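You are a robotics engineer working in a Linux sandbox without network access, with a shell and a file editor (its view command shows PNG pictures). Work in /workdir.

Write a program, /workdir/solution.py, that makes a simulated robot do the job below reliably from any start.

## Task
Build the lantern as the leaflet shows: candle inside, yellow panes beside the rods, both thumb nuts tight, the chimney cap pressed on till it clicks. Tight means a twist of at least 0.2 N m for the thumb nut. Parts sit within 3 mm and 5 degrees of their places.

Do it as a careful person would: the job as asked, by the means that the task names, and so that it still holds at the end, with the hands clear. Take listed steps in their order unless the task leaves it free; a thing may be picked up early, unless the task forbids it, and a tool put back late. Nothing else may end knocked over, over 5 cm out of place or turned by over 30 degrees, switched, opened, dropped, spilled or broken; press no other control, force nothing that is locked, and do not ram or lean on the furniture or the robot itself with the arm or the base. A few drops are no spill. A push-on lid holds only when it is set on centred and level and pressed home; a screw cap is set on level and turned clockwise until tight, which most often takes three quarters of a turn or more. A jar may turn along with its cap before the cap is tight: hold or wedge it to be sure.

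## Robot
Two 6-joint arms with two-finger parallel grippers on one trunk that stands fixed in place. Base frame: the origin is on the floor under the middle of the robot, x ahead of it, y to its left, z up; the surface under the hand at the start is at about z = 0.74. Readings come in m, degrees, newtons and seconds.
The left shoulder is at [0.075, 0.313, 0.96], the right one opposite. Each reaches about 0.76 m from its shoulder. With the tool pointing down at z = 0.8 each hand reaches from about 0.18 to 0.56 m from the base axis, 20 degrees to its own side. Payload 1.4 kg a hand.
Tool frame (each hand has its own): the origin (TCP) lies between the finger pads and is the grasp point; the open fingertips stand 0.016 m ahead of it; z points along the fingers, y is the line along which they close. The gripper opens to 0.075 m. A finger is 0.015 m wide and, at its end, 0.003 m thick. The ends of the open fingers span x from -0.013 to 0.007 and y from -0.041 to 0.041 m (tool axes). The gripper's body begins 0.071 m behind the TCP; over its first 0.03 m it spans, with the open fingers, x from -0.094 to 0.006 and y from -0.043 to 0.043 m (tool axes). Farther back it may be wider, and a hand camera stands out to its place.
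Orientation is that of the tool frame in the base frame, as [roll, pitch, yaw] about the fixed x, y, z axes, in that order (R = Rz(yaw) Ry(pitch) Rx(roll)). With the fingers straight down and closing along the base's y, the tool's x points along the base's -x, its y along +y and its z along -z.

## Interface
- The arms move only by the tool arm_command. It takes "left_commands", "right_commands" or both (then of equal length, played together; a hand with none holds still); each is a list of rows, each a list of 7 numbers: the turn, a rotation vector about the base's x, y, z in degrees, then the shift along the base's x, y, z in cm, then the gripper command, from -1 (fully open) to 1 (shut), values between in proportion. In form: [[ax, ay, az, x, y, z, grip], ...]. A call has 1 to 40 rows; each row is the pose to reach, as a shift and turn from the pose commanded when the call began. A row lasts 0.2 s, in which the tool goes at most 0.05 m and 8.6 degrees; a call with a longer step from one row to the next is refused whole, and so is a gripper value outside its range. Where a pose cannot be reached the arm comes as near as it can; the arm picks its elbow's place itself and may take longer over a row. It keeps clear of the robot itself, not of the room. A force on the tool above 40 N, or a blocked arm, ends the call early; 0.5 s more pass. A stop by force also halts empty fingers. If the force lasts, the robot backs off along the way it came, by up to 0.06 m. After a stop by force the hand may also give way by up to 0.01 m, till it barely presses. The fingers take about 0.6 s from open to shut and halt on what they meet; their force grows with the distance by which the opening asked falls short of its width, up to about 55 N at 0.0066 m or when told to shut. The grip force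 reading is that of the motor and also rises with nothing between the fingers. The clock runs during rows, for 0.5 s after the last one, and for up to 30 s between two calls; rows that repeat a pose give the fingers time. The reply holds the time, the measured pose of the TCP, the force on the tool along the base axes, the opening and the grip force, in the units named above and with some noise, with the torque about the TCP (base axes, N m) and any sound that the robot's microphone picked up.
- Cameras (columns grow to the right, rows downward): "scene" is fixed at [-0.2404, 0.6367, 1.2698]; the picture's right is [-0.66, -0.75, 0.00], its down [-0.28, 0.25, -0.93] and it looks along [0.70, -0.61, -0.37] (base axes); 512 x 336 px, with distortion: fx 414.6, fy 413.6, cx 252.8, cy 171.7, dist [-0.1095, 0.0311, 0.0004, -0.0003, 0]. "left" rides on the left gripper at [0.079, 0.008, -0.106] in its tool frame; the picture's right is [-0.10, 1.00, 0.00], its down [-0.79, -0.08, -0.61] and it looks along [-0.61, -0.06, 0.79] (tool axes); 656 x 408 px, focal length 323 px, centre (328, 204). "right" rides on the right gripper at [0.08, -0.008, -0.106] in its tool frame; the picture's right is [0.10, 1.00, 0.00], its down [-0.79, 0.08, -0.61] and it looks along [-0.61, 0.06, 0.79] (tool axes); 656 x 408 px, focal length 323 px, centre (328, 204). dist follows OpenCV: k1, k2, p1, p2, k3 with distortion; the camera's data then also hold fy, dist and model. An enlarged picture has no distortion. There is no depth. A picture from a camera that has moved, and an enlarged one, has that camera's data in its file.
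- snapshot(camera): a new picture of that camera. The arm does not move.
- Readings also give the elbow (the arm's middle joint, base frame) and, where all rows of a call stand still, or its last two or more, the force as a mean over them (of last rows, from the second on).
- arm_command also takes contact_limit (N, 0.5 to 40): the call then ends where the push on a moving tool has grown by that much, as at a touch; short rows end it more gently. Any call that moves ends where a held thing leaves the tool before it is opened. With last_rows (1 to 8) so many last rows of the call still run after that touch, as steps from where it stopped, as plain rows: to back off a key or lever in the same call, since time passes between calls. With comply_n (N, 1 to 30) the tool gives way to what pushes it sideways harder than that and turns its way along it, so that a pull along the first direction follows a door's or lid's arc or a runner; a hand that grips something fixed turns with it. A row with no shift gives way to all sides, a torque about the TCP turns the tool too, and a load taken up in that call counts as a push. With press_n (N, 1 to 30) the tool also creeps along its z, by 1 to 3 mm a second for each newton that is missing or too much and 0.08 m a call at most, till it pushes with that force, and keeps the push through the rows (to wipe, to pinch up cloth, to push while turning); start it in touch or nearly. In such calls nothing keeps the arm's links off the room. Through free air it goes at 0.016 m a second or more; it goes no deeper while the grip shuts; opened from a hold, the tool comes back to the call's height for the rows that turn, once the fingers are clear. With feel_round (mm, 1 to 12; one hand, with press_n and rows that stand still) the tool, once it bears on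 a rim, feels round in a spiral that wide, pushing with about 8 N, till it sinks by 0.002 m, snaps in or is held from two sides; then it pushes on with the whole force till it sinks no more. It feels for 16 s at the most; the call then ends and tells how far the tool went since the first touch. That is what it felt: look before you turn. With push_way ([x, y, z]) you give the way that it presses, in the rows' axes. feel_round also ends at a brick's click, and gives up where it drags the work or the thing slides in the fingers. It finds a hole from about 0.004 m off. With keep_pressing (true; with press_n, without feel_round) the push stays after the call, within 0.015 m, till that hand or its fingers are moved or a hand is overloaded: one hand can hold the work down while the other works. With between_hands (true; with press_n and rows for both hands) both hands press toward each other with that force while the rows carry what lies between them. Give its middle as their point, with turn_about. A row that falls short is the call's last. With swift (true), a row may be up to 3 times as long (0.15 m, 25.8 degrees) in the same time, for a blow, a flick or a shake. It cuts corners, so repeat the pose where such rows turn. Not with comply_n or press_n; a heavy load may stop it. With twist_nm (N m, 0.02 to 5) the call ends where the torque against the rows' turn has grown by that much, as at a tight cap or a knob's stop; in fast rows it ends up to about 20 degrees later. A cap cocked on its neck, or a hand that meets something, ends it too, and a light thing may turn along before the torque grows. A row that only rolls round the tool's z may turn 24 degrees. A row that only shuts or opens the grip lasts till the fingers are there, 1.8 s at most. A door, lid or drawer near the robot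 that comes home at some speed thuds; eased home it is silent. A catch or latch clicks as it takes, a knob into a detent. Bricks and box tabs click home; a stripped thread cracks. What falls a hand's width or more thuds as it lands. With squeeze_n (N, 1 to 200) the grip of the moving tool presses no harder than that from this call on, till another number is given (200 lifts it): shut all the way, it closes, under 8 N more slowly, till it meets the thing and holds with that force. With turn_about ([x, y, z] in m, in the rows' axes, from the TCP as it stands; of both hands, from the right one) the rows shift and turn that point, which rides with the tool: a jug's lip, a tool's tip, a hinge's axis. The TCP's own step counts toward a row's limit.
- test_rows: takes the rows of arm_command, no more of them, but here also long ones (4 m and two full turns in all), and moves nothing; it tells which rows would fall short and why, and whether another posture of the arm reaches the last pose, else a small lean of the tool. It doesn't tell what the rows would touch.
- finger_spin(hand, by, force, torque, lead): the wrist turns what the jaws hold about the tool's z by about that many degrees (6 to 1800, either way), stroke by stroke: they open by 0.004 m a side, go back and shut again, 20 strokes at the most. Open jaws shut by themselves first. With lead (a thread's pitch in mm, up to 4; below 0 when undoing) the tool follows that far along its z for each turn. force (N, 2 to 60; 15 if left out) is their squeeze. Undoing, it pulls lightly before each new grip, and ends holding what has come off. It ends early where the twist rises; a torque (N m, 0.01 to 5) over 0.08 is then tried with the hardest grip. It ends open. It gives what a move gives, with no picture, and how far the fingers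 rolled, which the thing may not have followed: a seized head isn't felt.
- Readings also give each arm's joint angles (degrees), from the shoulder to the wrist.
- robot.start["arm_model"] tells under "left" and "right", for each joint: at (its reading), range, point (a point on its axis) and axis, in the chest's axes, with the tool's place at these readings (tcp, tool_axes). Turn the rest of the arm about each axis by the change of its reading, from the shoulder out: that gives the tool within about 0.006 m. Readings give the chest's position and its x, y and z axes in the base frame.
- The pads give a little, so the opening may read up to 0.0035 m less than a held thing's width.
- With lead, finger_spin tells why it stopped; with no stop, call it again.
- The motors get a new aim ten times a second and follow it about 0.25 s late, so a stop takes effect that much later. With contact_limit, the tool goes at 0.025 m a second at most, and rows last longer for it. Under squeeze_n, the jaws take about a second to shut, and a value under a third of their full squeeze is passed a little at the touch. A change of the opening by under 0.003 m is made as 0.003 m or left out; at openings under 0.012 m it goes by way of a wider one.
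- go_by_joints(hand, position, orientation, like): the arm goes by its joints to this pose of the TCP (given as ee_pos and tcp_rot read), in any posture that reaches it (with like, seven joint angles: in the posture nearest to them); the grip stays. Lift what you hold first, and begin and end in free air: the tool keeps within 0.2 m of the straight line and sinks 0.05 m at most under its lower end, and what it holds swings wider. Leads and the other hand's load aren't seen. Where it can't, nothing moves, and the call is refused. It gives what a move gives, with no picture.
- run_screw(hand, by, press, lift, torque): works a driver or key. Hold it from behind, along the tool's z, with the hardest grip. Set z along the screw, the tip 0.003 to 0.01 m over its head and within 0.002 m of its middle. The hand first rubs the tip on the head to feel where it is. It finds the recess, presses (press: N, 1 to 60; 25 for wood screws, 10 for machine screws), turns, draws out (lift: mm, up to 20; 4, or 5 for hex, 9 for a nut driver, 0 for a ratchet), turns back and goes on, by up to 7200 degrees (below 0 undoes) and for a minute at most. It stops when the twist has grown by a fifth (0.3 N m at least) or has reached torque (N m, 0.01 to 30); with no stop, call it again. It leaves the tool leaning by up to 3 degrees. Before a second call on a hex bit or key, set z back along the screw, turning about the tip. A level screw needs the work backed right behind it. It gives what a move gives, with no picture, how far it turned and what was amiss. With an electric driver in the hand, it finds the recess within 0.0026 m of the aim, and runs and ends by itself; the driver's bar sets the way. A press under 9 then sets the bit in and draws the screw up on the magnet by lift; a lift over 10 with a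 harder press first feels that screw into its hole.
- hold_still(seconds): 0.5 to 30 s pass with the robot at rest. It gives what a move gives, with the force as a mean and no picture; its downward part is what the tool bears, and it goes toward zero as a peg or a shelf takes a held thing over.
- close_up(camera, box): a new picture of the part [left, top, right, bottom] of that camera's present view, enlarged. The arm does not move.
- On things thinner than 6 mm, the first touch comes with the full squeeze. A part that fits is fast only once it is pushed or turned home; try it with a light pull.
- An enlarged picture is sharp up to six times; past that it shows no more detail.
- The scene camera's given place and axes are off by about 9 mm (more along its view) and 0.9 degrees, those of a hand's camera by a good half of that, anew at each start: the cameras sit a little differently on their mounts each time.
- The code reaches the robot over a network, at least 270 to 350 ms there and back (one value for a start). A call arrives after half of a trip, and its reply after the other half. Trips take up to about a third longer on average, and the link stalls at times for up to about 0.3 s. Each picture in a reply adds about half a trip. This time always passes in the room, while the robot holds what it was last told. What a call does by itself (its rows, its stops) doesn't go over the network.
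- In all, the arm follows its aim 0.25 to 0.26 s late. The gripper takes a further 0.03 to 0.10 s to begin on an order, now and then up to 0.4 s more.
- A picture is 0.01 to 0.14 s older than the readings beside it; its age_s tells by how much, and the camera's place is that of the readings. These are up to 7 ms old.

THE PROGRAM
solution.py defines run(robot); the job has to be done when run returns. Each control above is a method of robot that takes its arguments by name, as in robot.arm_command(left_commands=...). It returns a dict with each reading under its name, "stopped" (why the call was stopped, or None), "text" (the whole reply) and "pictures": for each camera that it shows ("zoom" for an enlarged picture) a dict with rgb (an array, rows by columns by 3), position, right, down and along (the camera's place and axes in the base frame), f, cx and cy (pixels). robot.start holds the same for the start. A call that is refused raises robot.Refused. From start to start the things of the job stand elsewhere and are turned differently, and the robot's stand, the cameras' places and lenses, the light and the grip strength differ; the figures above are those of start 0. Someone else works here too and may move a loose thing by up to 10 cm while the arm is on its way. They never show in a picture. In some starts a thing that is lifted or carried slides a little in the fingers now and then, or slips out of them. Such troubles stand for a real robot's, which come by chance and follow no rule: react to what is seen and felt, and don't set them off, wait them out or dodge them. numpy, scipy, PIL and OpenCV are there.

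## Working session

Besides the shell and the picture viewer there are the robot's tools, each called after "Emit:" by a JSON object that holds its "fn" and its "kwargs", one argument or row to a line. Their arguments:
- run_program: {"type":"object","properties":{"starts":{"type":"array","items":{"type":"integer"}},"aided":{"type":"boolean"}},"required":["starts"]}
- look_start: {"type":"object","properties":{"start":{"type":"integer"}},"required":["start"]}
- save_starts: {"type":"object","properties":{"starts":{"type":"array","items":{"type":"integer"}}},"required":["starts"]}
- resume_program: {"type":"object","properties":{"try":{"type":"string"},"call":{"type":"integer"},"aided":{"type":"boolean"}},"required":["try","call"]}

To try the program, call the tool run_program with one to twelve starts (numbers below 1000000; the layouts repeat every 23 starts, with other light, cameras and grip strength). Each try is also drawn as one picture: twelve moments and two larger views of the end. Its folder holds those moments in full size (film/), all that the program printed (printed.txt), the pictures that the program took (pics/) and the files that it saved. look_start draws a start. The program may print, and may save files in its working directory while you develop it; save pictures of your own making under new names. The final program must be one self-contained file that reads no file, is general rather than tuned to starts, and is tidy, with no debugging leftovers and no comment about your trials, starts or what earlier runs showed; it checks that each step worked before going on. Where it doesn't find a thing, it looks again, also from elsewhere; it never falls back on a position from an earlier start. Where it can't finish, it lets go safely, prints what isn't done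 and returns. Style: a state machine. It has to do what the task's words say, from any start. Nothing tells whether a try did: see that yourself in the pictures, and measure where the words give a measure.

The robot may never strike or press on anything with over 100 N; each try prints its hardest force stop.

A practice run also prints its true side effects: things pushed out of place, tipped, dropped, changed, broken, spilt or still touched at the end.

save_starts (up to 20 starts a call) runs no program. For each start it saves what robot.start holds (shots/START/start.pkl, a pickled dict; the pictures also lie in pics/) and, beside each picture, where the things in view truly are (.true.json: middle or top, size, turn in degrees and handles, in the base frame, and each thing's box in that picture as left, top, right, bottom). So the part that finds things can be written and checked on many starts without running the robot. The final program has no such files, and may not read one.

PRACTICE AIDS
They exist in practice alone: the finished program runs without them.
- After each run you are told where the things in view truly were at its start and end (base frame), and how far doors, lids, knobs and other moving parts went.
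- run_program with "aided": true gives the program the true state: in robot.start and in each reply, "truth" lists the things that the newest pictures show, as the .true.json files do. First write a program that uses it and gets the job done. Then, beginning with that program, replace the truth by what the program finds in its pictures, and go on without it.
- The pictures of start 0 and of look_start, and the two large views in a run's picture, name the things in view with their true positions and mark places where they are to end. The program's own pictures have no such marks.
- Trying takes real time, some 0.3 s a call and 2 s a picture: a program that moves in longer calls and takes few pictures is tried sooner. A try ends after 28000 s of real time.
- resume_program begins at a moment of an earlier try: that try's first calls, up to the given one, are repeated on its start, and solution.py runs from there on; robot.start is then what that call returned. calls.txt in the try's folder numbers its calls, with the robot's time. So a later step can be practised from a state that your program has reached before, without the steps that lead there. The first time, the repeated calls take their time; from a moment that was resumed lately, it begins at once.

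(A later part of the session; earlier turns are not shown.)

```bash
cd /workdir; cat src/75_fitting*
```

```text
# ---------------------------------------------------------------- fitting parts

TIGHT = 0.32  # N m as read: the twist that is asked for, and the wrist's own friction
SPARE_SPOTS = [(0.3, -0.27), (0.3, -0.34), (0.24, -0.22), (0.3, -0.41), (0.3, 0.34), (0.3, 0.27)]

# Where the parts go on the base (x, y and z in millimetres, and yaw), how high above its place
# a part first meets the lantern, and the tilts of the tool with which it may be put there.
Fitting = namedtuple("Fitting", "places entry tilts hands")
FITTINGS = {
    "candle": Fitting([(0, 0, 24, 0)], 10 * MM, TILTS[:7], "left or right"),
    "post": Fitting([(50 * i, 50 * j, 6, 0) for i, j in QUARTERS], 18 * MM, TILTS[:13], "left"),
    "red pane": Fitting([(0, 50 * j, 24, 0) for j in SIDES], 106 * MM, range(-30, 31, 5), "left"),
    "yellow pane": Fitting([(50 * i, 0, 24, 90) for i in SIDES], 106 * MM, range(-30, 31, 5), "left"),
    "roof": Fitting([(0, 0, 130.3, 0)], 15.7 * MM, TILTS[:9], "right"),
    "nut": Fitting([(80.1 * i, 0, 134, 0) for i in SIDES], 12 * MM, (0,), "left or right"),
    "cap": Fitting([(0, 0, 184, 0)], 9.5 * MM, TILTS[:3], "left or right")}


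def places_of(name):
    return [flat_pose(x * MM, y * MM, z * MM, yaw) for x, y, z, yaw in FITTINGS[name].places]


class Fitter(Handler):
    """Puts parts into their places, while the other hand's camera watches."""

    def spare_places(self, thing):
        """Free places on the table for a part: upright ones, those from which a squat part falls
        upright, those in which it lies on its side, and those from which it falls on its side."""
        others, stances = self.obstacles(thing), [(0, 0), (0, 90)]
        if thing.shape in FASTENERS:
            stances[1:1] = [(way, 28) for way in (0, 180, 90, -90)]
            stances += [(180, lean) for lean in (90, 97, 104, 110)]
        if thing.shape is POST and cdist([thing.pose[:2, 3]], SPARE_SPOTS).min() > 20 * MM:
            stances.reverse()
        spots = SPARE_SPOTS[::-1] if thing.shape is POST else SPARE_SPOTS
        for (way, lean), (x, y) in itertools.product(stances, spots):
            R = turn(Z * (way + math.copysign(90, y))) @ turn(Y * lean)
            low = (thing.shape.corners @ R.T)[:, 2].min()
            T = pose((x, y, TABLE - low), R)
            if min(gap_between(thing.shape, T, o.shape, o.pose, 0.04) for o in others) > 0.039:
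                yield T

    def set_aside(self, thing):
        """Set a part down where it is out of the way and easy to take."""
        lowers = range(0, 97, 24) if thing.shape is POST else (4,) if lean_of(thing.pose) > 120 else (0,)
        plan = thing.shape is not PANE and self.plan(thing, self.spare_places(thing), self.arms, lowers=lowers)
        if not plan:
            thing.lost = thing.parent is None
            if thing.lost and thing.shape is POST and lean_of(thing.pose) > 80:
                self.rake(thing)
            raise Trouble(f"no way to take the {thing.kind.name}")
        self.pick_up(thing, plan)
        self.put_down(plan.arm, plan.end)

    def put_away(self, arm):
        """Set the held part down on a spare place, in whatever grip it is."""
        thing = arm.held
        if thing.shape is PANE and thing.slot is not None:
            return self.put_back(arm)
        for T, spin in itertools.product(self.spare_places(thing), range(0, 360, 30)):
            T = turned(T, turn(Z * spin), apply(T, thing.shape.middle))
            if self.strain(arm, thing.kind, T @ inverse(thing.local), arm.opening, self.obstacles(thing)) < 9:
                return self.put_down(arm, T)
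        raise Trouble(f"no room to put the {thing.kind.name} down")

    def put_back(self, arm):
        """Stand the held part in its slot in the rack again."""
        thing = arm.held
        tool = max((self.rack.pose @ thing.slot @ flat_pose(0, 0, 0, yaw) @ inverse(thing.local)
                    for yaw in (0, 180)), key=arm.room)
        self.travel(arm, rise(tool, LIFT), exact=True)
        arm.move(tool, 4 * MM)
        thing.parent, thing.local = self.rack, thing.slot
        self.let_go(thing.kind, arm)

    def put_down(self, arm, T):
        thing = arm.held
        tool = T @ inverse(thing.local)
        self.travel(arm, rise(tool, 18 * MM), exact=True)
        arm.move(rise(tool, -4 * MM), 4 * MM)
        T = shifted(T, level(origin(thing.pose) - origin(T)))
        thing.put(T if lean_of(T) > 45 else flat_pose(*T[:2, 3], TABLE, yaw_of(T)))
        thing.lost = thing.shape in FASTENERS and lean_of(T) > 45
        self.let_go(thing.kind, arm)

    def shove(self, thing, way, arms):
        """Slide a thing along a way, or along its first half; or else clear that way first."""
        in_the_way = self.sweeps(thing, way)
        if in_the_way:
            if in_the_way[0].kind.name not in FITTINGS:
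                raise Trouble(f"the {in_the_way[0].kind.name} is in the way")
            return self.set_aside(in_the_way[0])
        for part in (way, way[:len(way) // 2 + 1]):
            plans = self.plan_slide(thing, part, arms)
            if plans:
                return self.slide(thing, part, plans)
        raise Trouble(f"no way to take hold of the {thing.kind.name}")

    def holding(self, arm, place, height):
        """The tool's pose that has the held part so high over its place."""
        return rise(self.base.pose @ place, height) @ inverse(arm.held.local)

    def offset(self, thing, place):
        """Where a part is from its place."""
        return origin(thing.pose) - origin(self.base.pose @ place)

    def engaged(self, thing, place):
        """Whether a part has gone into its place, if not yet all the way."""
        offset, entry = self.offset(thing, place), FITTINGS[thing.kind.name].entry
        return length(level(offset)) < 4 * MM and offset[2] < entry - 3.5 * MM and lean_of(thing.pose) < 4

    def watching(self, arm, place, T):
        """A pose from which the other hand sees the held part from the side, the tool being at T."""
        thing, watcher = arm.held, self.other(arm)
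        points = apply(T @ thing.local, thing.shape.skin)
        points = points[points[:, 2] < points[:, 2].min() + 30 * MM]
        if thing.shape is ROOF:
            points = np.vstack([points, points - Z * 0.1])
        handy = heading(self.base.centre - ROOTS[watcher.hand])
        azimuth = handy + np.clip(wrap(heading(T[:3, 1]) - handy, 180), -30, 30)
        return self.vantage(watcher, [thing], points, 0.27, 36, azimuth, beside=[T, self.holding(arm, place, 0)])

    def stand_by(self, arm, place):
        """Bring the held part over its place, and the other hand to where it sees it."""
        watcher, thing = self.other(arm), arm.held
        if self.engaged(thing, place):
            return self.travel(watcher, self.watching(arm, place, arm.pose), ask_way=False)
        T = self.holding(arm, place, FITTINGS[thing.kind.name].entry + 14 * MM)
        view = self.watching(arm, place, T)
        self.travel(watcher, view)
        self.travel(arm, T)
        self.travel(watcher, view, ask_way=False)

    def observe(self, arm, thing, place, doubts):
        """Where both cameras show a part that is at or over its place; None if they don't."""
        viewers, pictures, shape = (self.other(arm), arm), [], thing.shape
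        points = np.vstack([apply(thing.pose, shape.corners), apply(self.base.pose, BASE.corners)])
        for viewer in viewers:
            pictures.append(self.look(viewer, points, 2.5))
            self.anchor(viewer, pictures[-1], thing)
        if min(picture.slack for picture in pictures) > 1 * MM:
            self.base.lost = True
            raise Trouble("the base is not where it was")
        for viewer, picture in zip(viewers, pictures):
            picture.blockers = self.blockers(viewer, [thing])
        T, height, fits = thing.pose, self.offset(thing, place)[2], []
        if shape is PANE and self.engaged(thing, place) and height < 15 * MM:
            T, doubts = rise(self.base.pose @ place, height), IN_GROOVES
        for doubt in doubts:
            starts = [locate(picture, shape, T, doubt, 0.8).pose for picture in pictures]
            fits.append(fit_edges(pictures, shape, T, doubt, starts, (6, 4, 3)))
            if fits[-1].share > 0.8:
                break
        fit = max(fits, key=lambda fit: fit.share)
        if shape is POST:
            fit = fit_edges(pictures, shape, lengthwise(pictures, shape, fit.pose), doubts[0], reaches=(3, 3))
        note(f"observe {thing.kind.name}", pictures, shape, fit, step_between(T, fit.pose), against_truth(self, thing, fit.pose), Quiet((T, doubts)))  #DBG
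        if fit.share < 0.62:
            return None
        return wick_up(pictures, fit.pose) if shape is CANDLE and not arm.held else fit.pose

    def measure(self, arm, place):
        """Find how the held part truly lies in the fingers, between which it may have slid."""
        thing = arm.held
        rates = frame_rates(arm.pose, thing.pose)
        sliding = rates @ spread(vec(2, 0, 2) * MM, vec(0, 2, 0)) @ rates.T
        T = self.observe(arm, thing, place, [spread(1.5 * MM, 1) + sliding * much for much in (1, 16)])
        if T is None:
            raise Trouble(f"the {thing.kind.name} is not seen in the fingers")
        thing.put(T, arm)

    def lift_clear(self, arm, place):
        """If the held part touches its place, raise it off."""
        offset = self.offset(arm.held, place)
        short = FITTINGS[arm.held.kind.name].entry + 7.5 * MM - offset[2]
        if short > 5 * MM and length(level(offset)) < 20 * MM:
            arm.move(rise(arm.pose, short), 5 * MM)

    def poise(self, arm, place):
        """Bring the held part to rest exactly over its place; tells if nothing hindered that."""
        height = FITTINGS[arm.held.kind.name].entry + 4.5 * MM
        self.lift_clear(arm, place)
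        for _ in range(3):
            arm.settle(arm.line(self.holding(arm, place, height), 6 * MM), Arm.GENTLY)
            miss = length(level(self.offset(arm.held, place)))
            say("poised", self.offset(arm.held, place) * 1e3 - Z * height * 1e3)  #DBG
            if miss < 0.7 * MM:
                break
        return miss < 3 * MM

    def feel_in(self, arm, place):
        """If the held part rests on the rim of its place, slide it round lightly till it sinks in."""
        thing, entry = arm.held, FITTINGS[arm.held.kind.name].entry
        T, pressed = self.holding(arm, place, entry - 6 * MM), arm.aimed
        for radius in (5 * MM, 6.5 * MM, 8 * MM):
            if self.engaged(thing, place) or self.offset(thing, place)[2] < entry - 5 * MM:
                break
            arm.play([arm.joints(shifted(T, toward(way) * radius)) for way in range(0, 360, 30)])
            say("circled", self.offset(thing, place) * 1e3)  #DBG
        if not near(arm.aimed, pressed, 1 * MM, 1):
            arm.move(pressed, 3 * MM)

    def seat(self, arm, place):
        """Lower the held part into its place till it is seen there, or felt to stop right there."""
        thing, entry = arm.held, FITTINGS[arm.held.kind.name].entry
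        before, beyond = math.inf, 5 * MM
        for attempt in range(8):
            self.measure(arm, place)
            height = self.offset(thing, place)[2]
            if not self.engaged(thing, place):
                if self.poise(arm, place):
                    arm.move(self.holding(arm, place, entry - 10 * MM), 2.5 * MM)
                    if thing.shape is NUT or attempt > 1:
                        self.feel_in(arm, place)
            elif thing.shape in FASTENERS or height < 1.5 * MM or before - 0.6 * MM < height < 3 * MM:
                return
            else:
                arm.move(self.holding(arm, place, -beyond), 6 * MM)
                before, beyond = height, beyond + 4 * MM
                say("pushed", self.offset(thing, place) * 1e3, (arm.q - arm.goal).round(2).tolist())  #DBG
                if abs(self.offset(thing, place)[2]) < 1.2 * MM:
                    return
            say("lowered", self.offset(thing, place) * 1e3, (arm.q - arm.goal).round(2).tolist())  #DBG
        raise Trouble(f"the {thing.kind.name} does not go home")

    def hand_over(self, arm):
        """Count the held part as sitting on the lantern, to be looked at anew once it is fast."""
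        thing, arm.held = arm.held, None
        thing.put(thing.pose, self.base)
        thing.fast, thing.lost, self.base.lost = False, True, True

    def stroke(self, arm, place):
        """Joint angles, a degree apart, by which the hand can turn a nut clockwise."""
        nut, G = rise(self.base.pose @ place, 1.5 * MM), grips(KINDS["nut"], (0,))[0][1][0]
        joints = [arm.joints(nut @ flat_pose(0, 0, 0, -yaw) @ G) for yaw in range(720)]
        runs = [list(run) for possible, run in itertools.groupby(joints, lambda q: joint_room(q) > 4) if possible]
        runs = sorted((run for run in runs if len(run) >= 45), key=len, reverse=True)
        if not runs:
            raise Trouble(f"the {arm.hand} arm has no room to turn the nut")
        run = min(runs, key=lambda run: min(abs(q[5] - arm.q[5]) for q in run) // 5)
        return run[max(0, len(run) - 169) // 2:][:169]

    def regrasp(self, arm, stroke, squeeze):
        """Open the fingers, go back to the start of a stroke and shut them on the nut again."""
        here = np.argmin([abs(q[5] - arm.q[5]) for q in stroke])
        arm.goal = arm.q
        arm.set_fingers(wide_for(KINDS["nut"]))
        arm.settle(stroke[:here + 1:21][::-1], Arm.GENTLY, swift=True)
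        arm.shut(squeeze)
        if not arm.grips(KINDS["nut"]):
            raise Trouble("the fingers missed the nut")

    def screw_down(self, arm, nut, place):
        """Run the nut down in quick strokes and make its last turn in short steps, till the
        wrist has felt it tight in two fresh grips."""
        stroke, felt_tight = self.stroke(arm, place), 0
        free_turns = min(self.offset(nut, place)[2], THREAD) / PITCH - 0.6
        for _ in range(int(free_turns * 360 / len(stroke))):
            self.regrasp(arm, stroke, nut.kind.squeeze)
            arm.twist(stroke[::14], swift=True)
            say("stroke", arm.moment[2], arm.opening)  #DBG
        for _ in range(1400 // len(stroke)):
            self.regrasp(arm, stroke, 200)
            step = 3 if felt_tight else 7
            for k in range(step, len(stroke), 3 * step):
                torque = arm.twist(stroke[k:k + 3 * step:step])
                if "nutlog" in CONFIG: self.look(arm)  #DBG
                say("step", k, torque, arm.opening, arm.pose, (arm.q - arm.goal).round(2).tolist(), [(t["centre"], t["yaw"]) for t in truth("nut") + truth("lantern base") if "nutlog" in CONFIG and length(np.subtract(t["centre"], origin(arm.pose))) < 0.13])  #DBG
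                if torque > TIGHT:
                    break
            felt_tight = felt_tight + 1 if torque > TIGHT else 0
            if felt_tight == 2:
                return
        raise Trouble("the nut does not get tight")

    def press_home(self, arm, cap):
        """Set the fingertips on the cap's shoulder and press harder and harder till it snaps on."""
        headings = heading(-arm.pose[:3, 0]) + np.arange(-90, 91, 10)
        T = max((pose(origin(cap.pose) + Z * 38 * MM, tool_axes(yaw)) for yaw in headings), key=arm.room)
        self.let_go(cap.kind, arm)
        arm.busy_with, arm.grip = cap.kind, arm.grip_for(26 * MM)
        arm.settle(arm.line(T, 8 * MM), Arm.GENTLY, squeeze_n=200)
        for force in range(3, 42, 3):
            sunk = T[2, 3] - arm.pose[2, 3]
            if sunk > 20 * MM:
                break
            heard = arm.play([arm.joints(rise(T, -sunk))] * 3, -Z * force)["text"].partition("heard:")[2]
            say("press", force, (origin(arm.pose) - origin(T)) * 1e3, heard, DEV["robot"].last[arm.hand + "_force"], arm.opening * 1e3)  #DBG
            if "snap" in heard or "click" in heard:
                return
        raise Trouble("the cap does not click")

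    def settled(self, thing, T, place):
        """Take a part that is seen at T as fitted, if that is its place; tells if it is."""
        thing.put(T)
        thing.fitted = thing.fast and self.engaged(thing, place) and length(self.offset(thing, place)) < 3.2 * MM
        if thing.fitted:
            x, y, _ = apply(inverse(self.base.pose), origin(T))
            exact = flat_pose(x, y, place[2, 3], yaw_of(T) - yaw_of(self.base.pose))
            thing.parent, thing.local = self.base, exact if thing.shape is ROOF else place
        return thing.fitted

    def release(self, arm, place):
        """Let go of a part that is home, and see that it stays there."""
        thing, home = arm.held, self.base.pose @ place
        thing.put(home)
        self.let_go(thing.kind, arm)
        T = self.observe(arm, thing, place, [spread(1.5 * MM, 1), spread(8 * MM, 5)])
        thing.lost = T is None
        if T is None or not self.settled(thing, T, place):
            raise Trouble(f"the {thing.kind.name} did not stay in its place")

    def open_places(self, name):
        taken = [origin(thing.local) for thing in self.named(name) if thing.fitted]
        return [T for T in places_of(name) if all(length(origin(T) - spot) > 20 * MM for spot in taken)]

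    def loose(self, name):
        return [thing for thing in self.named(name) if not thing.fitted]
```

```bash
cd /workdir; cat src/80_job*; cat dev/tumble.py; cat dev/build.py
```

```text
# ---------------------------------------------------------------- the job

WORK_SPOT, RACK_NEAR = (0.285, -0.015, 87), 0.44
PATIENCE = 50  # steps in which no part gets fitted


class Job(Fitter):
    """The state machine: each state does one step and names the next."""

    def __init__(self, robot):
        super().__init__(robot)
        self.part = self.place = self.way = self.rack_home = None
        self.things.append(Thing(KINDS["base"], np.eye(4), self.calibration))
        self.surveyed, self.steps, self.most_fitted, self.strays = False, 0, 0, []

    def work(self, state):
        while state != "done":
            if checkpoint(self, state): break  #DBG
            self.steps += 1
            try:
                state = getattr(self, state)() if self.steps < PATIENCE else self.give_up()
            except (Trouble, self.robot.Refused) as trouble:
                say("TROUBLE", state, trouble)  #DBG
                print(f"{state}: {trouble}")
                state, self.setbacks = "recover", self.setbacks + 1

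    def survey(self):
        """Learn how the arms and cameras truly sit, by looking at the fingers and at the base."""
        for arm in self.arms:
            self.see_fingers(arm)
        self.park(self.left)
        self.find_base()
        for arm in (self.right, self.left):
            seen = [self.view_base(arm, *view) for view in ((0, 50), (-40, 45), (40, 55), (0, 72))]
            self.park(arm)
            if sum(seen) < 3:
                raise Trouble("the base is not seen well")
        self.surveyed, self.base.lost = True, False
        return "find"

    def find(self):
        """Look for all that has not been found yet, or has been lost."""
        if self.base.lost:
            return "review"
        if not self.named("rack"):
            self.stock_rack()
        if self.rack.lost:
            self.rack.put(self.find_fixture(self.left, self.rack.kind, self.frame(self.rack)[1], self.rack))
            self.rack.lost = False
        self.strays += [thing for thing in self.things if thing.lost]
        self.things = [thing for thing in self.things if not thing.lost]
        for thing in self.strays[:]:
            if self.trace(thing):
                self.strays.remove(thing)
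                self.things.append(thing)
        for name in ("roof", "board"):
            if not self.named(name):
                self.things.append(Thing(KINDS[name], self.find_fixture(self.right, KINDS[name], KINDS[name].shape)))
        missing = [name for name, fitting in FITTINGS.items() for _ in fitting.places[len(self.named(name)):]]
        if missing:
            self.find_small(missing, self.strays)
        self.strays = []
        return "insert" if self.part and self.part.parent in self.arms else "choose"

    def review(self):
        """See anew where the base stands, and the roof, which a nut may drag within its play."""
        free = [arm for arm in self.arms if not arm.held]
        self.calibration.place_base(self.base.pose, 4 * MM, 2.5)
        self.base.lost = not all([self.view_base(arm, 0, 40) for arm in free])
        if self.base.lost:
            self.find_base()
        elif len(free) == 2 and not self.open_places("roof"):
            roof, place = self.named("roof")[0], places_of("roof")[0]
            T = self.observe(self.right, roof, place, [spread(1 * MM, 0.5)])
            if T is not None and length(origin(T) - origin(self.base.pose @ place)) < 2.5 * MM:
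                self.settled(roof, T, place)
        return "find"

    def trace(self, thing):
        """Whether a lost part is seen at its place on the base, or back in the rack."""
        thing.lost = False
        for place in self.open_places(thing.kind.name):
            if length(level(self.offset(thing, place))) < 25 * MM:
                T = self.seen_at(thing.kind, self.base.pose @ place)
                if T is not None:
                    self.settled(thing, T, place)
                    return True
        if thing.slot is not None and self.seen_at(thing.kind, self.rack.pose @ thing.slot) is not None:
            thing.parent, thing.local = self.rack, thing.slot
            return True
        return False

    def stock_rack(self):
        """Find the rack, and tell its panes apart by their colour."""
        posts = [pose(vec(x, -66, 10) * MM) for x in RACK_ROW]
        panes = [flat_pose(x * MM, 40 * MM, 10 * MM, 90) for x in RACK_ROW]
        full = Shape().add(RACK, np.eye(4))
        for slot in posts:
            full.add(POST, slot)
        rack = Thing(KINDS["rack"], self.find_fixture(self.left, KINDS["rack"], full))
        picture = self.look(self.left)
        strip = [(x * MM, 0, z * MM) for x in range(-35, 36, 5) for z in (85, 90, 95)]
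        panes.sort(key=lambda slot: picture.redness(apply(rack.pose @ slot, strip)))
        say("redness", [round(picture.redness(apply(rack.pose @ slot, strip)), 2) for slot in panes], [slot[0, 3] for slot in panes])  #DBG
        self.things.append(rack)
        for name, slot in zip(["post"] * 4 + ["yellow pane"] * 2 + ["red pane"] * 2, posts + panes):
            self.things.append(Thing(KINDS[name], slot, rack))
            self.things[-1].slot = slot

    def recover(self):
        """After trouble, let go of all but a part that is on its way to the lantern."""
        for arm in self.arms:
            thing = arm.held
            gripped = thing and arm.grips(thing.kind)
            if gripped and (thing is not self.part or self.way is None):
                self.put_away(arm)
            elif gripped and not (thing.shape in FASTENERS and self.engaged(thing, self.place)):
                self.lift_clear(arm, self.place)
            elif arm.busy_with:
                if thing:
                    thing.put(thing.pose)
                    thing.lost = True
                self.let_go(arm.busy_with, arm)
        return "find" if self.surveyed else "survey"

    def way_to_work(self):
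        """Poses that take the base back toward the robot, then sideways and round to the work spot."""
        (x, y, _), yaw = origin(self.base.pose), yaw_of(self.base.pose)
        askew = wrap(WORK_SPOT[2] - yaw, 180)
        change = vec(WORK_SPOT[0] - x, WORK_SPOT[1] - y, askew - np.clip(askew, -10, 10))
        count = int(np.abs(change * (1, 1, 2 * MM)).sum() / 0.035) + 2
        return [flat_pose(x + change[0] * (1 - (1 - s) ** 2), y + change[1] * s ** 2, TABLE, yaw + change[2] * s ** 2)
                for s in np.linspace(0, 1, count)]

    def draw_base(self):
        self.way = None
        self.shove(self.base, self.way_to_work(), self.arms)
        return "find"

    def choose(self):
        """Name the next step of the leaflet."""
        name = next((name for name in FITTINGS if self.open_places(name)), None)
        fitted = sum(thing.fitted for thing in self.things)
        if fitted > self.most_fitted:
            self.most_fitted, self.steps, self.setbacks = fitted, 0, 0
        leeway = 3 if fitted else 1
        if self.loose("roof") and not near(self.base.pose, self.way_to_work()[-1], 12 * MM * leeway, 6 * leeway):
            return "draw_base"
        if name in ("roof", None) and self.rack_home is not None:
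            return "return_rack"
        if name is None:
            return "withdraw"
        fitting = FITTINGS[name]
        arms = [arm for arm in self.arms if arm.hand in fitting.hands]
        self.part, self.place = min(itertools.product(self.loose(name), self.open_places(name)), key=lambda pair: (
            not self.engaged(*pair), lean_of(pair[0].pose) > 10, pair[0].centre[0],
            -length(apply(self.base.pose, origin(pair[1])) - ROOTS[arms[-1].hand])))
        if name == "post" and self.part.parent is None:
            arms = self.arms
        self.way = self.plan(self.part, [self.base.pose @ self.place], arms, fitting.tilts, fitting.entry + LIFT / 2)
        if self.part.parent is self.rack:
            too_far = self.rack.pose[0, 3] - RACK_NEAR
            if too_far > 15 * MM and len(self.loose("post")) < 2 or too_far > -15 * MM and self.way is None:
                return "draw_rack"
        return "fetch" if self.way else "regrip"

    def draw_rack(self):
        x, y, _ = origin(self.rack.pose)
        if self.rack_home is None:
            self.rack_home = self.rack.pose
        yaw = np.clip(yaw_of(self.rack.pose), -20, 15)
        self.move_rack(flat_pose(min(RACK_NEAR, x - 20 * MM), max(y, 0.22), TABLE, yaw))
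        return "find"

    def return_rack(self):
        self.move_rack(self.rack_home)
        if near(self.rack.pose, self.rack_home, 15 * MM, 12):
            self.rack_home = None
        return "find"

    def move_rack(self, T):
        self.way = None
        count = int(length(origin(T) - origin(self.rack.pose)) / 0.03) + 2
        self.shove(self.rack, [between(self.rack.pose, T, s) for s in np.linspace(0, 1, count)], [self.left])

    def regrip(self):
        self.set_aside(self.part)
        return "find"

    def fetch(self):
        self.place = inverse(self.base.pose) @ self.way.end
        self.pick_up(self.part, self.way, 0 if self.engaged(self.part, self.place) else LIFT)
        return "insert"

    def insert(self):
        arm = self.part.parent
        self.stand_by(arm, self.place)
        self.seat(arm, self.place)
        return {"nut": "tighten", "cap": "press"}.get(self.part.kind.name, "leave")

    def tighten(self):
        arm = self.part.parent
        self.park(self.other(arm))
        self.hand_over(arm)
        self.screw_down(arm, self.part, self.place)
        self.part.fast = True
        self.let_go(self.part.kind, arm)
        return "find"

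    def press(self):
        arm = self.part.parent
        self.park(self.other(arm))
        self.hand_over(arm)
        self.press_home(arm, self.part)
        self.part.fast = True
        self.let_go(self.part.kind, arm)
        return "find"

    def leave(self):
        self.release(self.part.parent, self.place)
        return "choose"

    def withdraw(self):
        for arm in self.arms:
            self.park(arm)
        return "done"

    def give_up(self):
        """Put down what the hands hold, draw them back and tell what is not done."""
        self.way = None
        for step in (self.recover, self.withdraw):
            try:
                step()
            except (Trouble, self.robot.Refused) as trouble:
                print(f"give_up: {trouble}")
        print("Not done:", ", ".join(name for name in FITTINGS for _ in self.open_places(name)))
        return "done"


def run(robot):
    Job(robot).work("survey")
TN = {'nut': 'thumb nut', 'cap': 'chimney cap', 'candle': 'candle'}
rng = np.random.default_rng(int(abs(robot.start['left_ee_pos'][0]) * 1e4) + int(CONFIG.get('seed', 0)))
def tell(name, label):
    robot.snapshot(camera='scene'); a = [(t['centre'], t.get('tilt')) for t in truth(TN[name])]
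    robot.snapshot(camera='right'); a += [(t['centre'], t.get('tilt')) for t in truth(TN[name]) if (t['centre'], t.get('tilt')) not in a]
    say('TRUTH', label, name, a)
def worst(name): return max(job.loose(name), key=lambda t: (lean_of(t.pose) > 10, -t.centre[0]))
def restore(name):
    job.setbacks = 0
    for k in range(9):
        try:
            job.part = job.way = None
            job.find(); t = worst(name); say('BELIEF', name, t.pose); tell(name, 'now')
            if lean_of(t.pose) < 10 and job.plan(t, [job.base.pose @ places_of(name)[0]], job.arms, FITTINGS[name].tilts, 0.03) and k + 1:
                job.travel(job.right, job.vantage(job.right, [t], apply(t.pose, t.shape.corners), 0.2, 60))
                if job.refresh(job.right, t): say('RESTORED', name, k); return True
                t.lost = True; continue
            job.part = t; job.set_aside(t)
        except (Trouble, robot.Refused) as e:
            say('TROUBLE', e); job.setbacks += 1; job.way = None
            with suppress(Trouble): job.recover()
    say('NOT RESTORED', name); return False
def targets(t, leans, spots, height=0):
    for lean in leans:
        for (x, y) in spots:
            for way in rng.permutation(np.arange(0, 360, 30)):
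                R = turn(Z * way) @ turn(Y * lean); low = (t.shape.corners @ R.T)[:, 2].min()
                T = pose((x, y, job.floor(vec(x, y, 0)) - low + height), R)
                if min(gap_between(t.shape, T, o.shape, o.pose, 0.04) for o in job.obstacles(t) if o.shape is not BOARD) > 0.03: yield T
def spots(n): return [(rng.uniform(0.33, 0.42), rng.uniform(-0.38, -0.2)) for _ in range(n)]
def put(name, leans, height=0):
    t = worst(name)
    p = job.plan(t, targets(t, leans, spots(3), height), [job.right])
    if not p: say('no plan for the set-up'); return
    job.pick_up(t, p); job.put_down(p.arm, p.end); t.lost = True; say('PUT', name, p.end)
for trial in CONFIG['trials'].split(','):
    name, mode = trial.split(':'); say('=====', 'TRIAL', trial)
    try:
        if mode == 'flip':
            put(name, (85, 80)); job.find(); tell(name, 'edge'); put(name, (165, 155, 145))
        elif mode == 'side': put(name, (85, 80))
        else: put(name, (rng.uniform(0, 70), 30), float(mode) * MM)
    except (Trouble, robot.Refused) as e:
        say('TROUBLE in set-up', e); job.way = None; job.recover()
    if not restore(name) or os.path.exists('/workdir/STOP'): break
"""build.py [final] [key=value ...]: writes /workdir/solution.py"""
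import glob,sys,json,re
src=''
for f in sorted(glob.glob('/workdir/src/*.py')): src+=('\n\n' if src else '')+open(f).read().rstrip('\n')+'\n'
args=dict(a.split('=',1) if '=' in a else (a,1) for a in sys.argv[1:])
if 'final' in args:
    src=''.join(l for l in src.splitlines(True) if '#DBG' not in l)
else:
    src+=open('/workdir/dev/tail.py').read().replace("json.load(open('/workdir/dev/config.json'))",repr(args))
    src+='\n'+open('/workdir/dev/'+args.get('main','main')+'.py').read()
compile(src,'solution.py','exec'); open('/workdir/solution.py','w').write(src); print(len(src.splitlines()),'lines')
```

```bash
cd /workdir; cat dev/base.py; cat dev/flip3.py; cat dev/chain.py; cat dev/ed.py; cat dev/tail.py; cat dev/main.py
```

```text
import glob,pickle,json,sys,os,time
for _f in sorted(glob.glob('/workdir/src/*.py')): exec(compile(open(_f).read(),_f,'exec'))
sys.path.insert(0,'/workdir/dev')
from plot import plot,grid
np.set_printoptions(precision=4,suppress=True,linewidth=200)
def campose(p): return pose(p['position'],Rotation.from_matrix(np.c_[p['right'],p['down'],p['along']]).as_matrix())
def loadpic(run,k):
    f=glob.glob(f'/workdir/runs/{run}/pics/{k:03d}_*.png')[0]
    d=json.load(open(f[:-4]+'.json')); d['rgb']=cv2.imread(f)[:,:,::-1].copy(); return d
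def pic(run,k,slack=.002):
    d=loadpic(run,k); return Picture(d,campose(d),slack)
def draw(pic,items,sc=1,flip=True,txt='',sp=5):
    im=cv2.resize(pic.rgb[:,:,::-1],None,fx=sc,fy=sc,interpolation=cv2.INTER_CUBIC if sc>=1 else cv2.INTER_AREA)
    cols=[(0,0,255),(255,0,255),(255,128,0),(255,255,255),(0,255,255)]
    for i,it in enumerate(items):
        shape,T=it[:2]; P,W=facing_edges(pic,shape,T,sp/min(sc,1))
        U=pic.pixels(apply(T,P))
        for u in U[pic.shows(U)]: 
            v=(u+0.5)*sc-0.5
            cv2.circle(im,(int(round(v[0]*16)),int(round(v[1]*16))),10,cols[i%5],-1,cv2.LINE_AA,4)
    if flip: im=im[::-1,::-1].copy()
    cv2.putText(im,txt,(3,14),0,0.5,(0,255,255),1)
    return im
def show(ims,n,f='a'): cv2.imwrite(f'/workdir/tmp/{f}.png',grid(ims,n))
def bundle(make,params,views,fixed=(),reaches=(10,6,4,3,2),prior=None,psd=1.0):
    """views: list of [[(picture,key,offset)],T,blockers]; make(key,**params) (mm); fits parameters and poses"""
    names=[k for k in params if k not in fixed]; p0=dict(params)
    for reach in reaches:
        cache={}
        def shp(key,k=None,e=0):
            if (key,k,e) not in cache: cache[key,k,e]=make(key,**({**params,k:params[k]+e} if k else params))
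            return cache[key,k,e]
        data=[]
        for vi,(pics,T,others) in enumerate(views):
            for pic,key in pics:
                sh=shp(key); eye=apply(inverse(T),pic.eye); sp=6*length(sh.middle-eye)/pic.f
                P,W=sh.samples(eye,sp); px,n=edge_pixels(pic,T,P,W)
                keep=pic.shows(px)&~sh.hides(eye,2*P-eye if sh.smooth else P,-0.12e-3)&(np.abs((W*unit(P-eye)).sum(1))<.985)
                for o in others:
                    bk=inverse(o.pose); keep&=~o.shape.hides(apply(bk,pic.eye),apply(bk@T,P),o.margin)
                if not keep.any(): continue
                px,n=px[keep],n[keep]; off,_=pic.edges_near(px,n,reach)
                off=np.take_along_axis(off,np.abs(off).argmin(1)[:,None],1)[:,0]
                m=EdgeMatch.__new__(EdgeMatch); m.picture,m.points,m.normals=pic,P[keep],n
                Jp=m.rates(T); Js=[]
                for k in names:
                    for e in (1e-4,-1e-4):
                        P2,_=shp(key,k,e).samples(eye,sp)
                        if len(P2)==len(P): break
                    Js.append(((pic.pixels(apply(T,P2[keep]))-px)*n).sum(1)/e if len(P2)==len(P) else 0*off)
                ok=np.abs(off)<1e3; data.append((vi,np.c_[Jp,np.array(Js).T][ok],off[ok]))
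        nv=6*len(views); x=np.zeros(nv+len(names))
        for it in range(8):
            H=np.diag(np.r_[np.tile(1/np.square(prior[1]) if prior else [1e4]*3+[0.1]*3,len(views)),[1/psd**2]*len(names)]); b=np.zeros(len(x))
            if prior: b[:nv]=np.diag(H)[:nv]*np.concatenate([step_between(v[1],t) for v,t in zip(views,prior[0])])
            R=[]
            for vi,J,r in data:
                ix=np.r_[6*vi:6*vi+6,nv:len(x)]; e=r-J@x[ix]; R.append(e)
                w=1/(1+(e/max(0.6,reach*0.25))**2)**2; H[np.ix_(ix,ix)]+=J.T@(J*w[:,None]); b[ix]+=J.T@(w*r)
            x=np.linalg.solve(H,b)
        for vi,v in enumerate(views): v[1]=nudged(v[1],x[6*vi:6*vi+6])
        for k,d in zip(names,x[nv:]): params[k]+=d
    sd=np.sqrt(np.diag(np.linalg.inv(H)))[nv:]
    print('median resid %.2f'%np.median(np.abs(np.concatenate(R))),' '.join(f'{k}={params[k]:.2f}({s:.2f})' for k,s in zip(names,sd)))
    return params
exec(compile(open('/workdir/dev/tail.py').read().replace("json.load(open('/workdir/dev/config.json'))","{}"),'tail','exec'))
def rundir(r):
    g=sorted(glob.glob(f'/workdir/runs/{r}*')); return g[-1]
from base import *
job=load('/workdir/runs/047_start242/ck/488.pkl'); job.setbacks=0
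def tilt_of(T): return math.degrees(math.acos(np.clip(-T[2,2],-1,1)))
def place(t,x,y,lean,way):
    R=turn(Z*way)@turn(Y*lean); low=(t.shape.corners@R.T)[:,2].min(); return pose((x,y,job.floor(vec(x,y,0))-low),R)
name,lean=sys.argv[1],float(sys.argv[2]); ways=eval(sys.argv[3]) if len(sys.argv)>3 else [0]
job.things.remove(job.loose('cap' if name=='nut' else 'nut')[0])
t=job.loose(name)[0]
for x,y in [(.408,-.242),(.43,-.17),(.48,-.24),(.52,-.2),(.5,-.34),(.47,-.43),(.35,-.3),(.3,-.18),(.42,-.05),(.56,-.3)]:
  for way in ways:
    t.put(place(t,x,y,lean,way)); s=''; t0=time.time()
    for step in range(5):
        lowers=(4,) if lean_of(t.pose)>120 else (0,)
        p=job.plan(t,job.spare_places(t),job.arms,lowers=lowers)
        if not p: s+=' NONE'; break
        a=t.pose@p.grip; b=p.end@p.grip; T=p.end; l=lean_of(T)
        s+=f' [{p.arm.hand[0]} {tilt_of(a):.0f}->{tilt_of(b):.0f} lean {l:.0f} at {T[0,3]:.2f},{T[1,3]:.2f}]'
        if l<45: break
        t.put(place(t,*T[:2,3],90 if l<120 else 180,heading(T[:3,2])))
    print(name,x,y,way,s,f'{time.time()-t0:.0f}s',flush=True)
"""offline: for each layout, whether awkward loose parts have a plan (direct or by way of a spare place)"""
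from base import *
import re
def tilt_of(T): return math.degrees(math.acos(np.clip(-T[2,2],-1,1)))
def lowest(T,op):
    c=hand_shape(op,True).corners; return (apply(T,c)[c[:,2]<-0.04][:,2].min()-TABLE)*1e3
runs=sys.argv[1:] or [d for d in sorted(glob.glob('/workdir/runs/03[12]_start*'))]
for d in runs:
    d=d if '/' in d else '/workdir/runs/'+d
    cks=sorted(glob.glob(d+'/ck/*.pkl'),key=lambda f:int(os.path.basename(f)[:-4]))
    job=None
    for f in cks:
        j=load(f)
        if j.state=='choose': job=j;break
    if job is None: print(d,'no choose'); continue
    out=[]
    for t in list(job.things):
        if t.kind.name in('candle','nut','cap') and lean_of(t.pose)>5:
            T0=t.pose; s=f'{t.kind.name} lean {lean_of(T0):.0f}:'
            for step in range(3):
                p=job.plan(t,job.spare_places(t),job.arms)
                if not p: s+=' NONE'; break
                a=t.pose@p.grip; b=p.end@p.grip
                s+=f' [{p.arm.hand[0]} {tilt_of(a):.0f}({lowest(a,wide_for(t.kind)):.0f})->{tilt_of(b):.0f}({lowest(b,narrow_for(t.kind)):.0f}) lean {lean_of(p.end):.0f}]'
                T=p.end; t.put(T if lean_of(T)>45 else flat_pose(*T[:2,3],TABLE,yaw_of(T)))
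                if lean_of(t.pose)<5: break
            t.put(T0); out.append(s)
    if out: print(os.path.basename(d),int(d.split('start')[1])%23,*out,sep='\n   ' if len(out)>9 else ' | ',flush=True)
def sub(f,a,b):
    f='/workdir/'+f if '/' in f else __import__('glob').glob(f'/workdir/src/{f}*')[0]
    s=open(f).read(); assert s.count(a)==1,(f,s.count(a),a); open(f,'w').write(s.replace(a,b))
def cut(f,a,b,new):
    """replace from a up to (not including) b; b None = end"""
    f=__import__('glob').glob(f'/workdir/src/{f}*')[0]
    s=open(f).read(); assert s.count(a)==1,(f,s.count(a),a); i=s.index(a); j=len(s) if b is None else s.index(b,i+1)
    open(f,'w').write(s[:i]+new+s[j:])


# ---------------------------------------------------------------- development only
import pickle, os, json, time, sys, io
np.set_printoptions(precision=4, suppress=True, linewidth=200)
CONFIG = json.load(open('/workdir/dev/config.json'))
DEV = {'t0': time.time()}

class Wrap:
    def __init__(s, r):
        s.r, s.start, s.calls, s.Refused, s.truth, s.last = r, r.start, 0, r.Refused, r.start.get('truth'), r.start
        s.t = r.start.get('t', 0)
    def __getattr__(s, name):
        if name.startswith('__'): raise AttributeError(name)
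        def call(**kw):
            s.calls += 1
            rep = getattr(s.r, name)(**kw)
            if 't' in rep: s.t = rep['t']; s.last = rep
            if rep.get('truth'): s.truth = rep['truth']
            with open('replies.txt', 'a') as f:
                f.write(f"#{s.calls} {name} " + str({k: (len(v) if k.endswith('commands') else v) for k, v in kw.items()}) + ' ' + ' | '.join(
                    l for l in rep['text'].split('\n') if not any(w in l for w in ('elbow', 'chest', 'allow a turn'))) [:900] + '\n')
            return rep
        return call

class Quiet(tuple):
    def __str__(s): return ""

def fmt(v):
    if isinstance(v, np.ndarray) and v.shape == (4, 4): return f"[{(origin(v)*1e3).round(1)} yaw {yaw_of(v):.1f} lean {lean_of(v):.1f}]"
    if isinstance(v, np.ndarray) and v.shape == (6,): return str((v * [1e3, 1e3, 1e3, 1, 1, 1]).round(2))
    if isinstance(v, float): return f"{v:.4g}"
    return str(v)

def say(*a):
    r = DEV['robot']
    with open('trace.txt', 'a') as f: f.write(f"{r.calls} t{r.t:.0f}" + (f"/{time.time() - DEV['t0']:.0f}/{time.process_time():.0f} " if a[0] == '=====' else ' ') + ' '.join(fmt(v) for v in a) + '\n')

class P(pickle.Pickler):
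    def persistent_id(s, o):
        if isinstance(o, Wrap): return 'robot'
        if isinstance(o, Kind): return 'kind:' + o.name
        if isinstance(o, (Shape, type)) or (callable(o) and getattr(o, '__module__', None) == __name__ and not hasattr(o, '__self__')):
            for k, v in globals().items():
                if v is o: return 'g:' + k
        return None
class U(pickle.Unpickler):
    def persistent_load(s, k):
        return DEV.get('robot') if k == 'robot' else KINDS[k[5:]] if k.startswith('kind:') else globals()[k[2:]]
def dump(o, f):
    with open(f, 'wb') as h: P(h).dump(o)
def load(f): return U(open(f, 'rb')).load()
Picture.__getstate__ = lambda s: dict(data=dict(rgb=cv2.imencode('.png', s.rgb)[1], f=s.f, cx=s.centre[0] + .5, cy=s.centre[1] + .5), place=s.place, slack=s.slack,
                                      blockers=s.blockers, clear=cv2.imencode('.png', s.clear)[1], tag=getattr(s, 'tag', None))
def _set(s, d):
    d['data']['rgb'] = cv2.imdecode(d['data']['rgb'], 1); s.__init__(d['data'], d['place'], d['slack'])
    s.blockers, s.clear, s.tag = d['blockers'], cv2.imdecode(d['clear'], 0), d['tag']
Picture.__setstate__ = _set
Shape.__getstate__ = lambda s: {k: getattr(s, k) for k in ('lines', 'circles', 'cones', 'solids', 'smooth')}
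Shape.smooth = False

def note(label, pictures, shape, fit, *more):
    if 'robot' not in DEV: return
    n = DEV['robot'].calls
    say(label, *((f"share {fit.share:.2f} n {fit.count}", fit.pose) if fit else ('none',)), *more)
    os.makedirs('dbg', exist_ok=True)
    dump((label, pictures, shape, fit, more, DEV['robot'].truth), f"dbg/{n:03d}_{label.replace(' ', '_')}.pkl")

def checkpoint(job, name):
    os.makedirs('ck', exist_ok=True)
    dump(job, f"ck/{DEV['robot'].calls}.pkl"); say('=====', name)

def truth(name): return [t for t in DEV['robot'].truth or [] if name in t['name']]
def against_truth(w, thing, T):
    """the fitted pose's centre relative to the base, less the true one (base axes, mm)"""
    b = truth('lantern base'); nm = {'post': 'grooved post', 'red pane': 'red glass', 'yellow pane': 'yellow glass', 'candle': 'candle', 'roof': 'lantern roof', 'nut': 'thumb nut', 'cap': 'chimney cap'}[thing.kind.name]
    ts = truth(nm)
    if not b or not ts: return ''
    rel = apply(T, thing.shape.middle) - w.base.centre
    t = min(ts, key=lambda t: length(np.subtract(t['centre'], b[0]['centre']) - rel))
    return f"vs truth {((rel - np.subtract(t['centre'], b[0]['centre'])) * 1e3).round(1)} tilt {t.get('tilt')}"

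def checkpoint(job, state):
    os.makedirs('ck', exist_ok=True); job.state = state
    dump(job, f"ck/{DEV['robot'].calls}.pkl"); say('=====', state, job.part.kind.name if job.part and state in ('fetch', 'regrip') else '')
    if 'lookouts' in CONFIG and state == 'choose':
        say('things', *(f"{t.kind.name} {fmt(t.pose)}" for t in job.things if t.parent is None))
        for k, (arm, picture) in enumerate(job.lookouts(job.right)): dump((picture, DEV['robot'].truth), f'dbg/lookout{k}.pkl')
        return True
    return CONFIG.get('until') in (state, f'{state}:{job.part and job.part.kind.name}') or job.setbacks > int(CONFIG.get('setbacks', 99)) or os.path.exists('/workdir/STOP')

def run(robot):
    robot = DEV['robot'] = Wrap(robot)
    for k in CONFIG.get('skip', '').split(','): FITTINGS.pop(k.replace('_', ' '), None)
    try:
        if 'ck' in CONFIG:
            job = load('/workdir/runs/' + CONFIG['ck'] + '.pkl'); robot.calls = int(CONFIG['ck'].split('/')[-1])
            if 'do' in CONFIG: exec(open(f"/workdir/dev/{CONFIG['do']}.py").read(), globals(), globals().update(job=job, robot=robot) or globals())
            state = CONFIG.get('state', job.state)
        else:
            job, state = Job(robot), 'survey'
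        job.work(state)
        if 'after' in CONFIG: exec(open(f"/workdir/dev/{CONFIG['after']}.py").read(), globals().update(job=job, robot=robot) or globals())
        say('END')
    except Exception:
        import traceback; say(traceback.format_exc())
    print(' ' * 2500)

if 'drop' in CONFIG:
    DROPS = [int(v) for v in CONFIG['drop'].split(',')]
    _stand_by = Job.stand_by
    def stand_by(self, arm, place):
        n = sum(t.fitted for t in self.things)
        if n not in DROPS: return _stand_by(self, arm, place)
        DROPS.remove(n); r = DEV['robot']; thing = arm.held
        rng = np.random.default_rng(int(abs(r.start['left_ee_pos'][0]) * 1e4) + n + int(CONFIG.get('seed', 0)))
        T = self.holding(arm, place, FITTINGS[thing.kind.name].entry + 14 * MM)
        self.travel(self.other(arm), self.watching(arm, place, T))
        path = self.route(arm, T)
        if path is None: self.park(self.other(arm)); path = self.route(arm, T)
        k = int(rng.integers(0, 6)); real = r.r
        class Opener:
            def arm_command(s, **kw):
                rows = kw[arm.hand + '_commands'][:k + 2]
                for row in rows[k:]: row[6] = arm.grip_for((thing.kind.width + 16) * MM)
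                return real.arm_command(**{arm.hand + '_commands': rows})
        r.r = Opener()
        with suppress(Trouble): arm.play(path)
        r.r = real; arm.take_stock(); arm.grip = arm.grip_for((thing.kind.width + 16) * MM)
        r.hold_still(seconds=1)
        for cam in ('scene', 'right', 'left'):
            r.snapshot(camera=cam)
            say('dropped', k, cam, arm.pose, [(t['centre'], t.get('yaw'), t.get('tilt')) for t in truth(thing.kind.name.split()[-1]) if t.get('tilt', 0) > 2 or t['centre'][2] > 0.817 and 'stand' not in t['name']])
        if 'pretend' in CONFIG:
            arm.held = arm.busy_with = None; arm.move(rise(arm.pose, 0.03))
            spot = origin(thing.pose); spot[2] = 0.77; spot[:2] = (spot[:2] + (self.rack.pose @ thing.slot)[:2, 3]) / 2
            self.things.remove(thing)
            dump((self.two_views(arm, spot, 0.12, []), r.truth, thing.kind), f'dbg/drop{n}.pkl')
            say('landed', k, [(t['name'][:3], t['centre'], t.get('yaw'), t.get('tilt'), t.get('foot_top_z')) for t in truth('glass') if t.get('tilt', 0) > 3 or abs(t['centre'][2] - 0.802) > 0.002], self.rack.pose)
            self.things.append(thing); thing.parent, thing.local, thing.fitted = self.base, place, True
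            self.part = None
            if not DROPS: self.setbacks = 1000
        raise Trouble('dropped on purpose')
    Job.stand_by = stand_by
```

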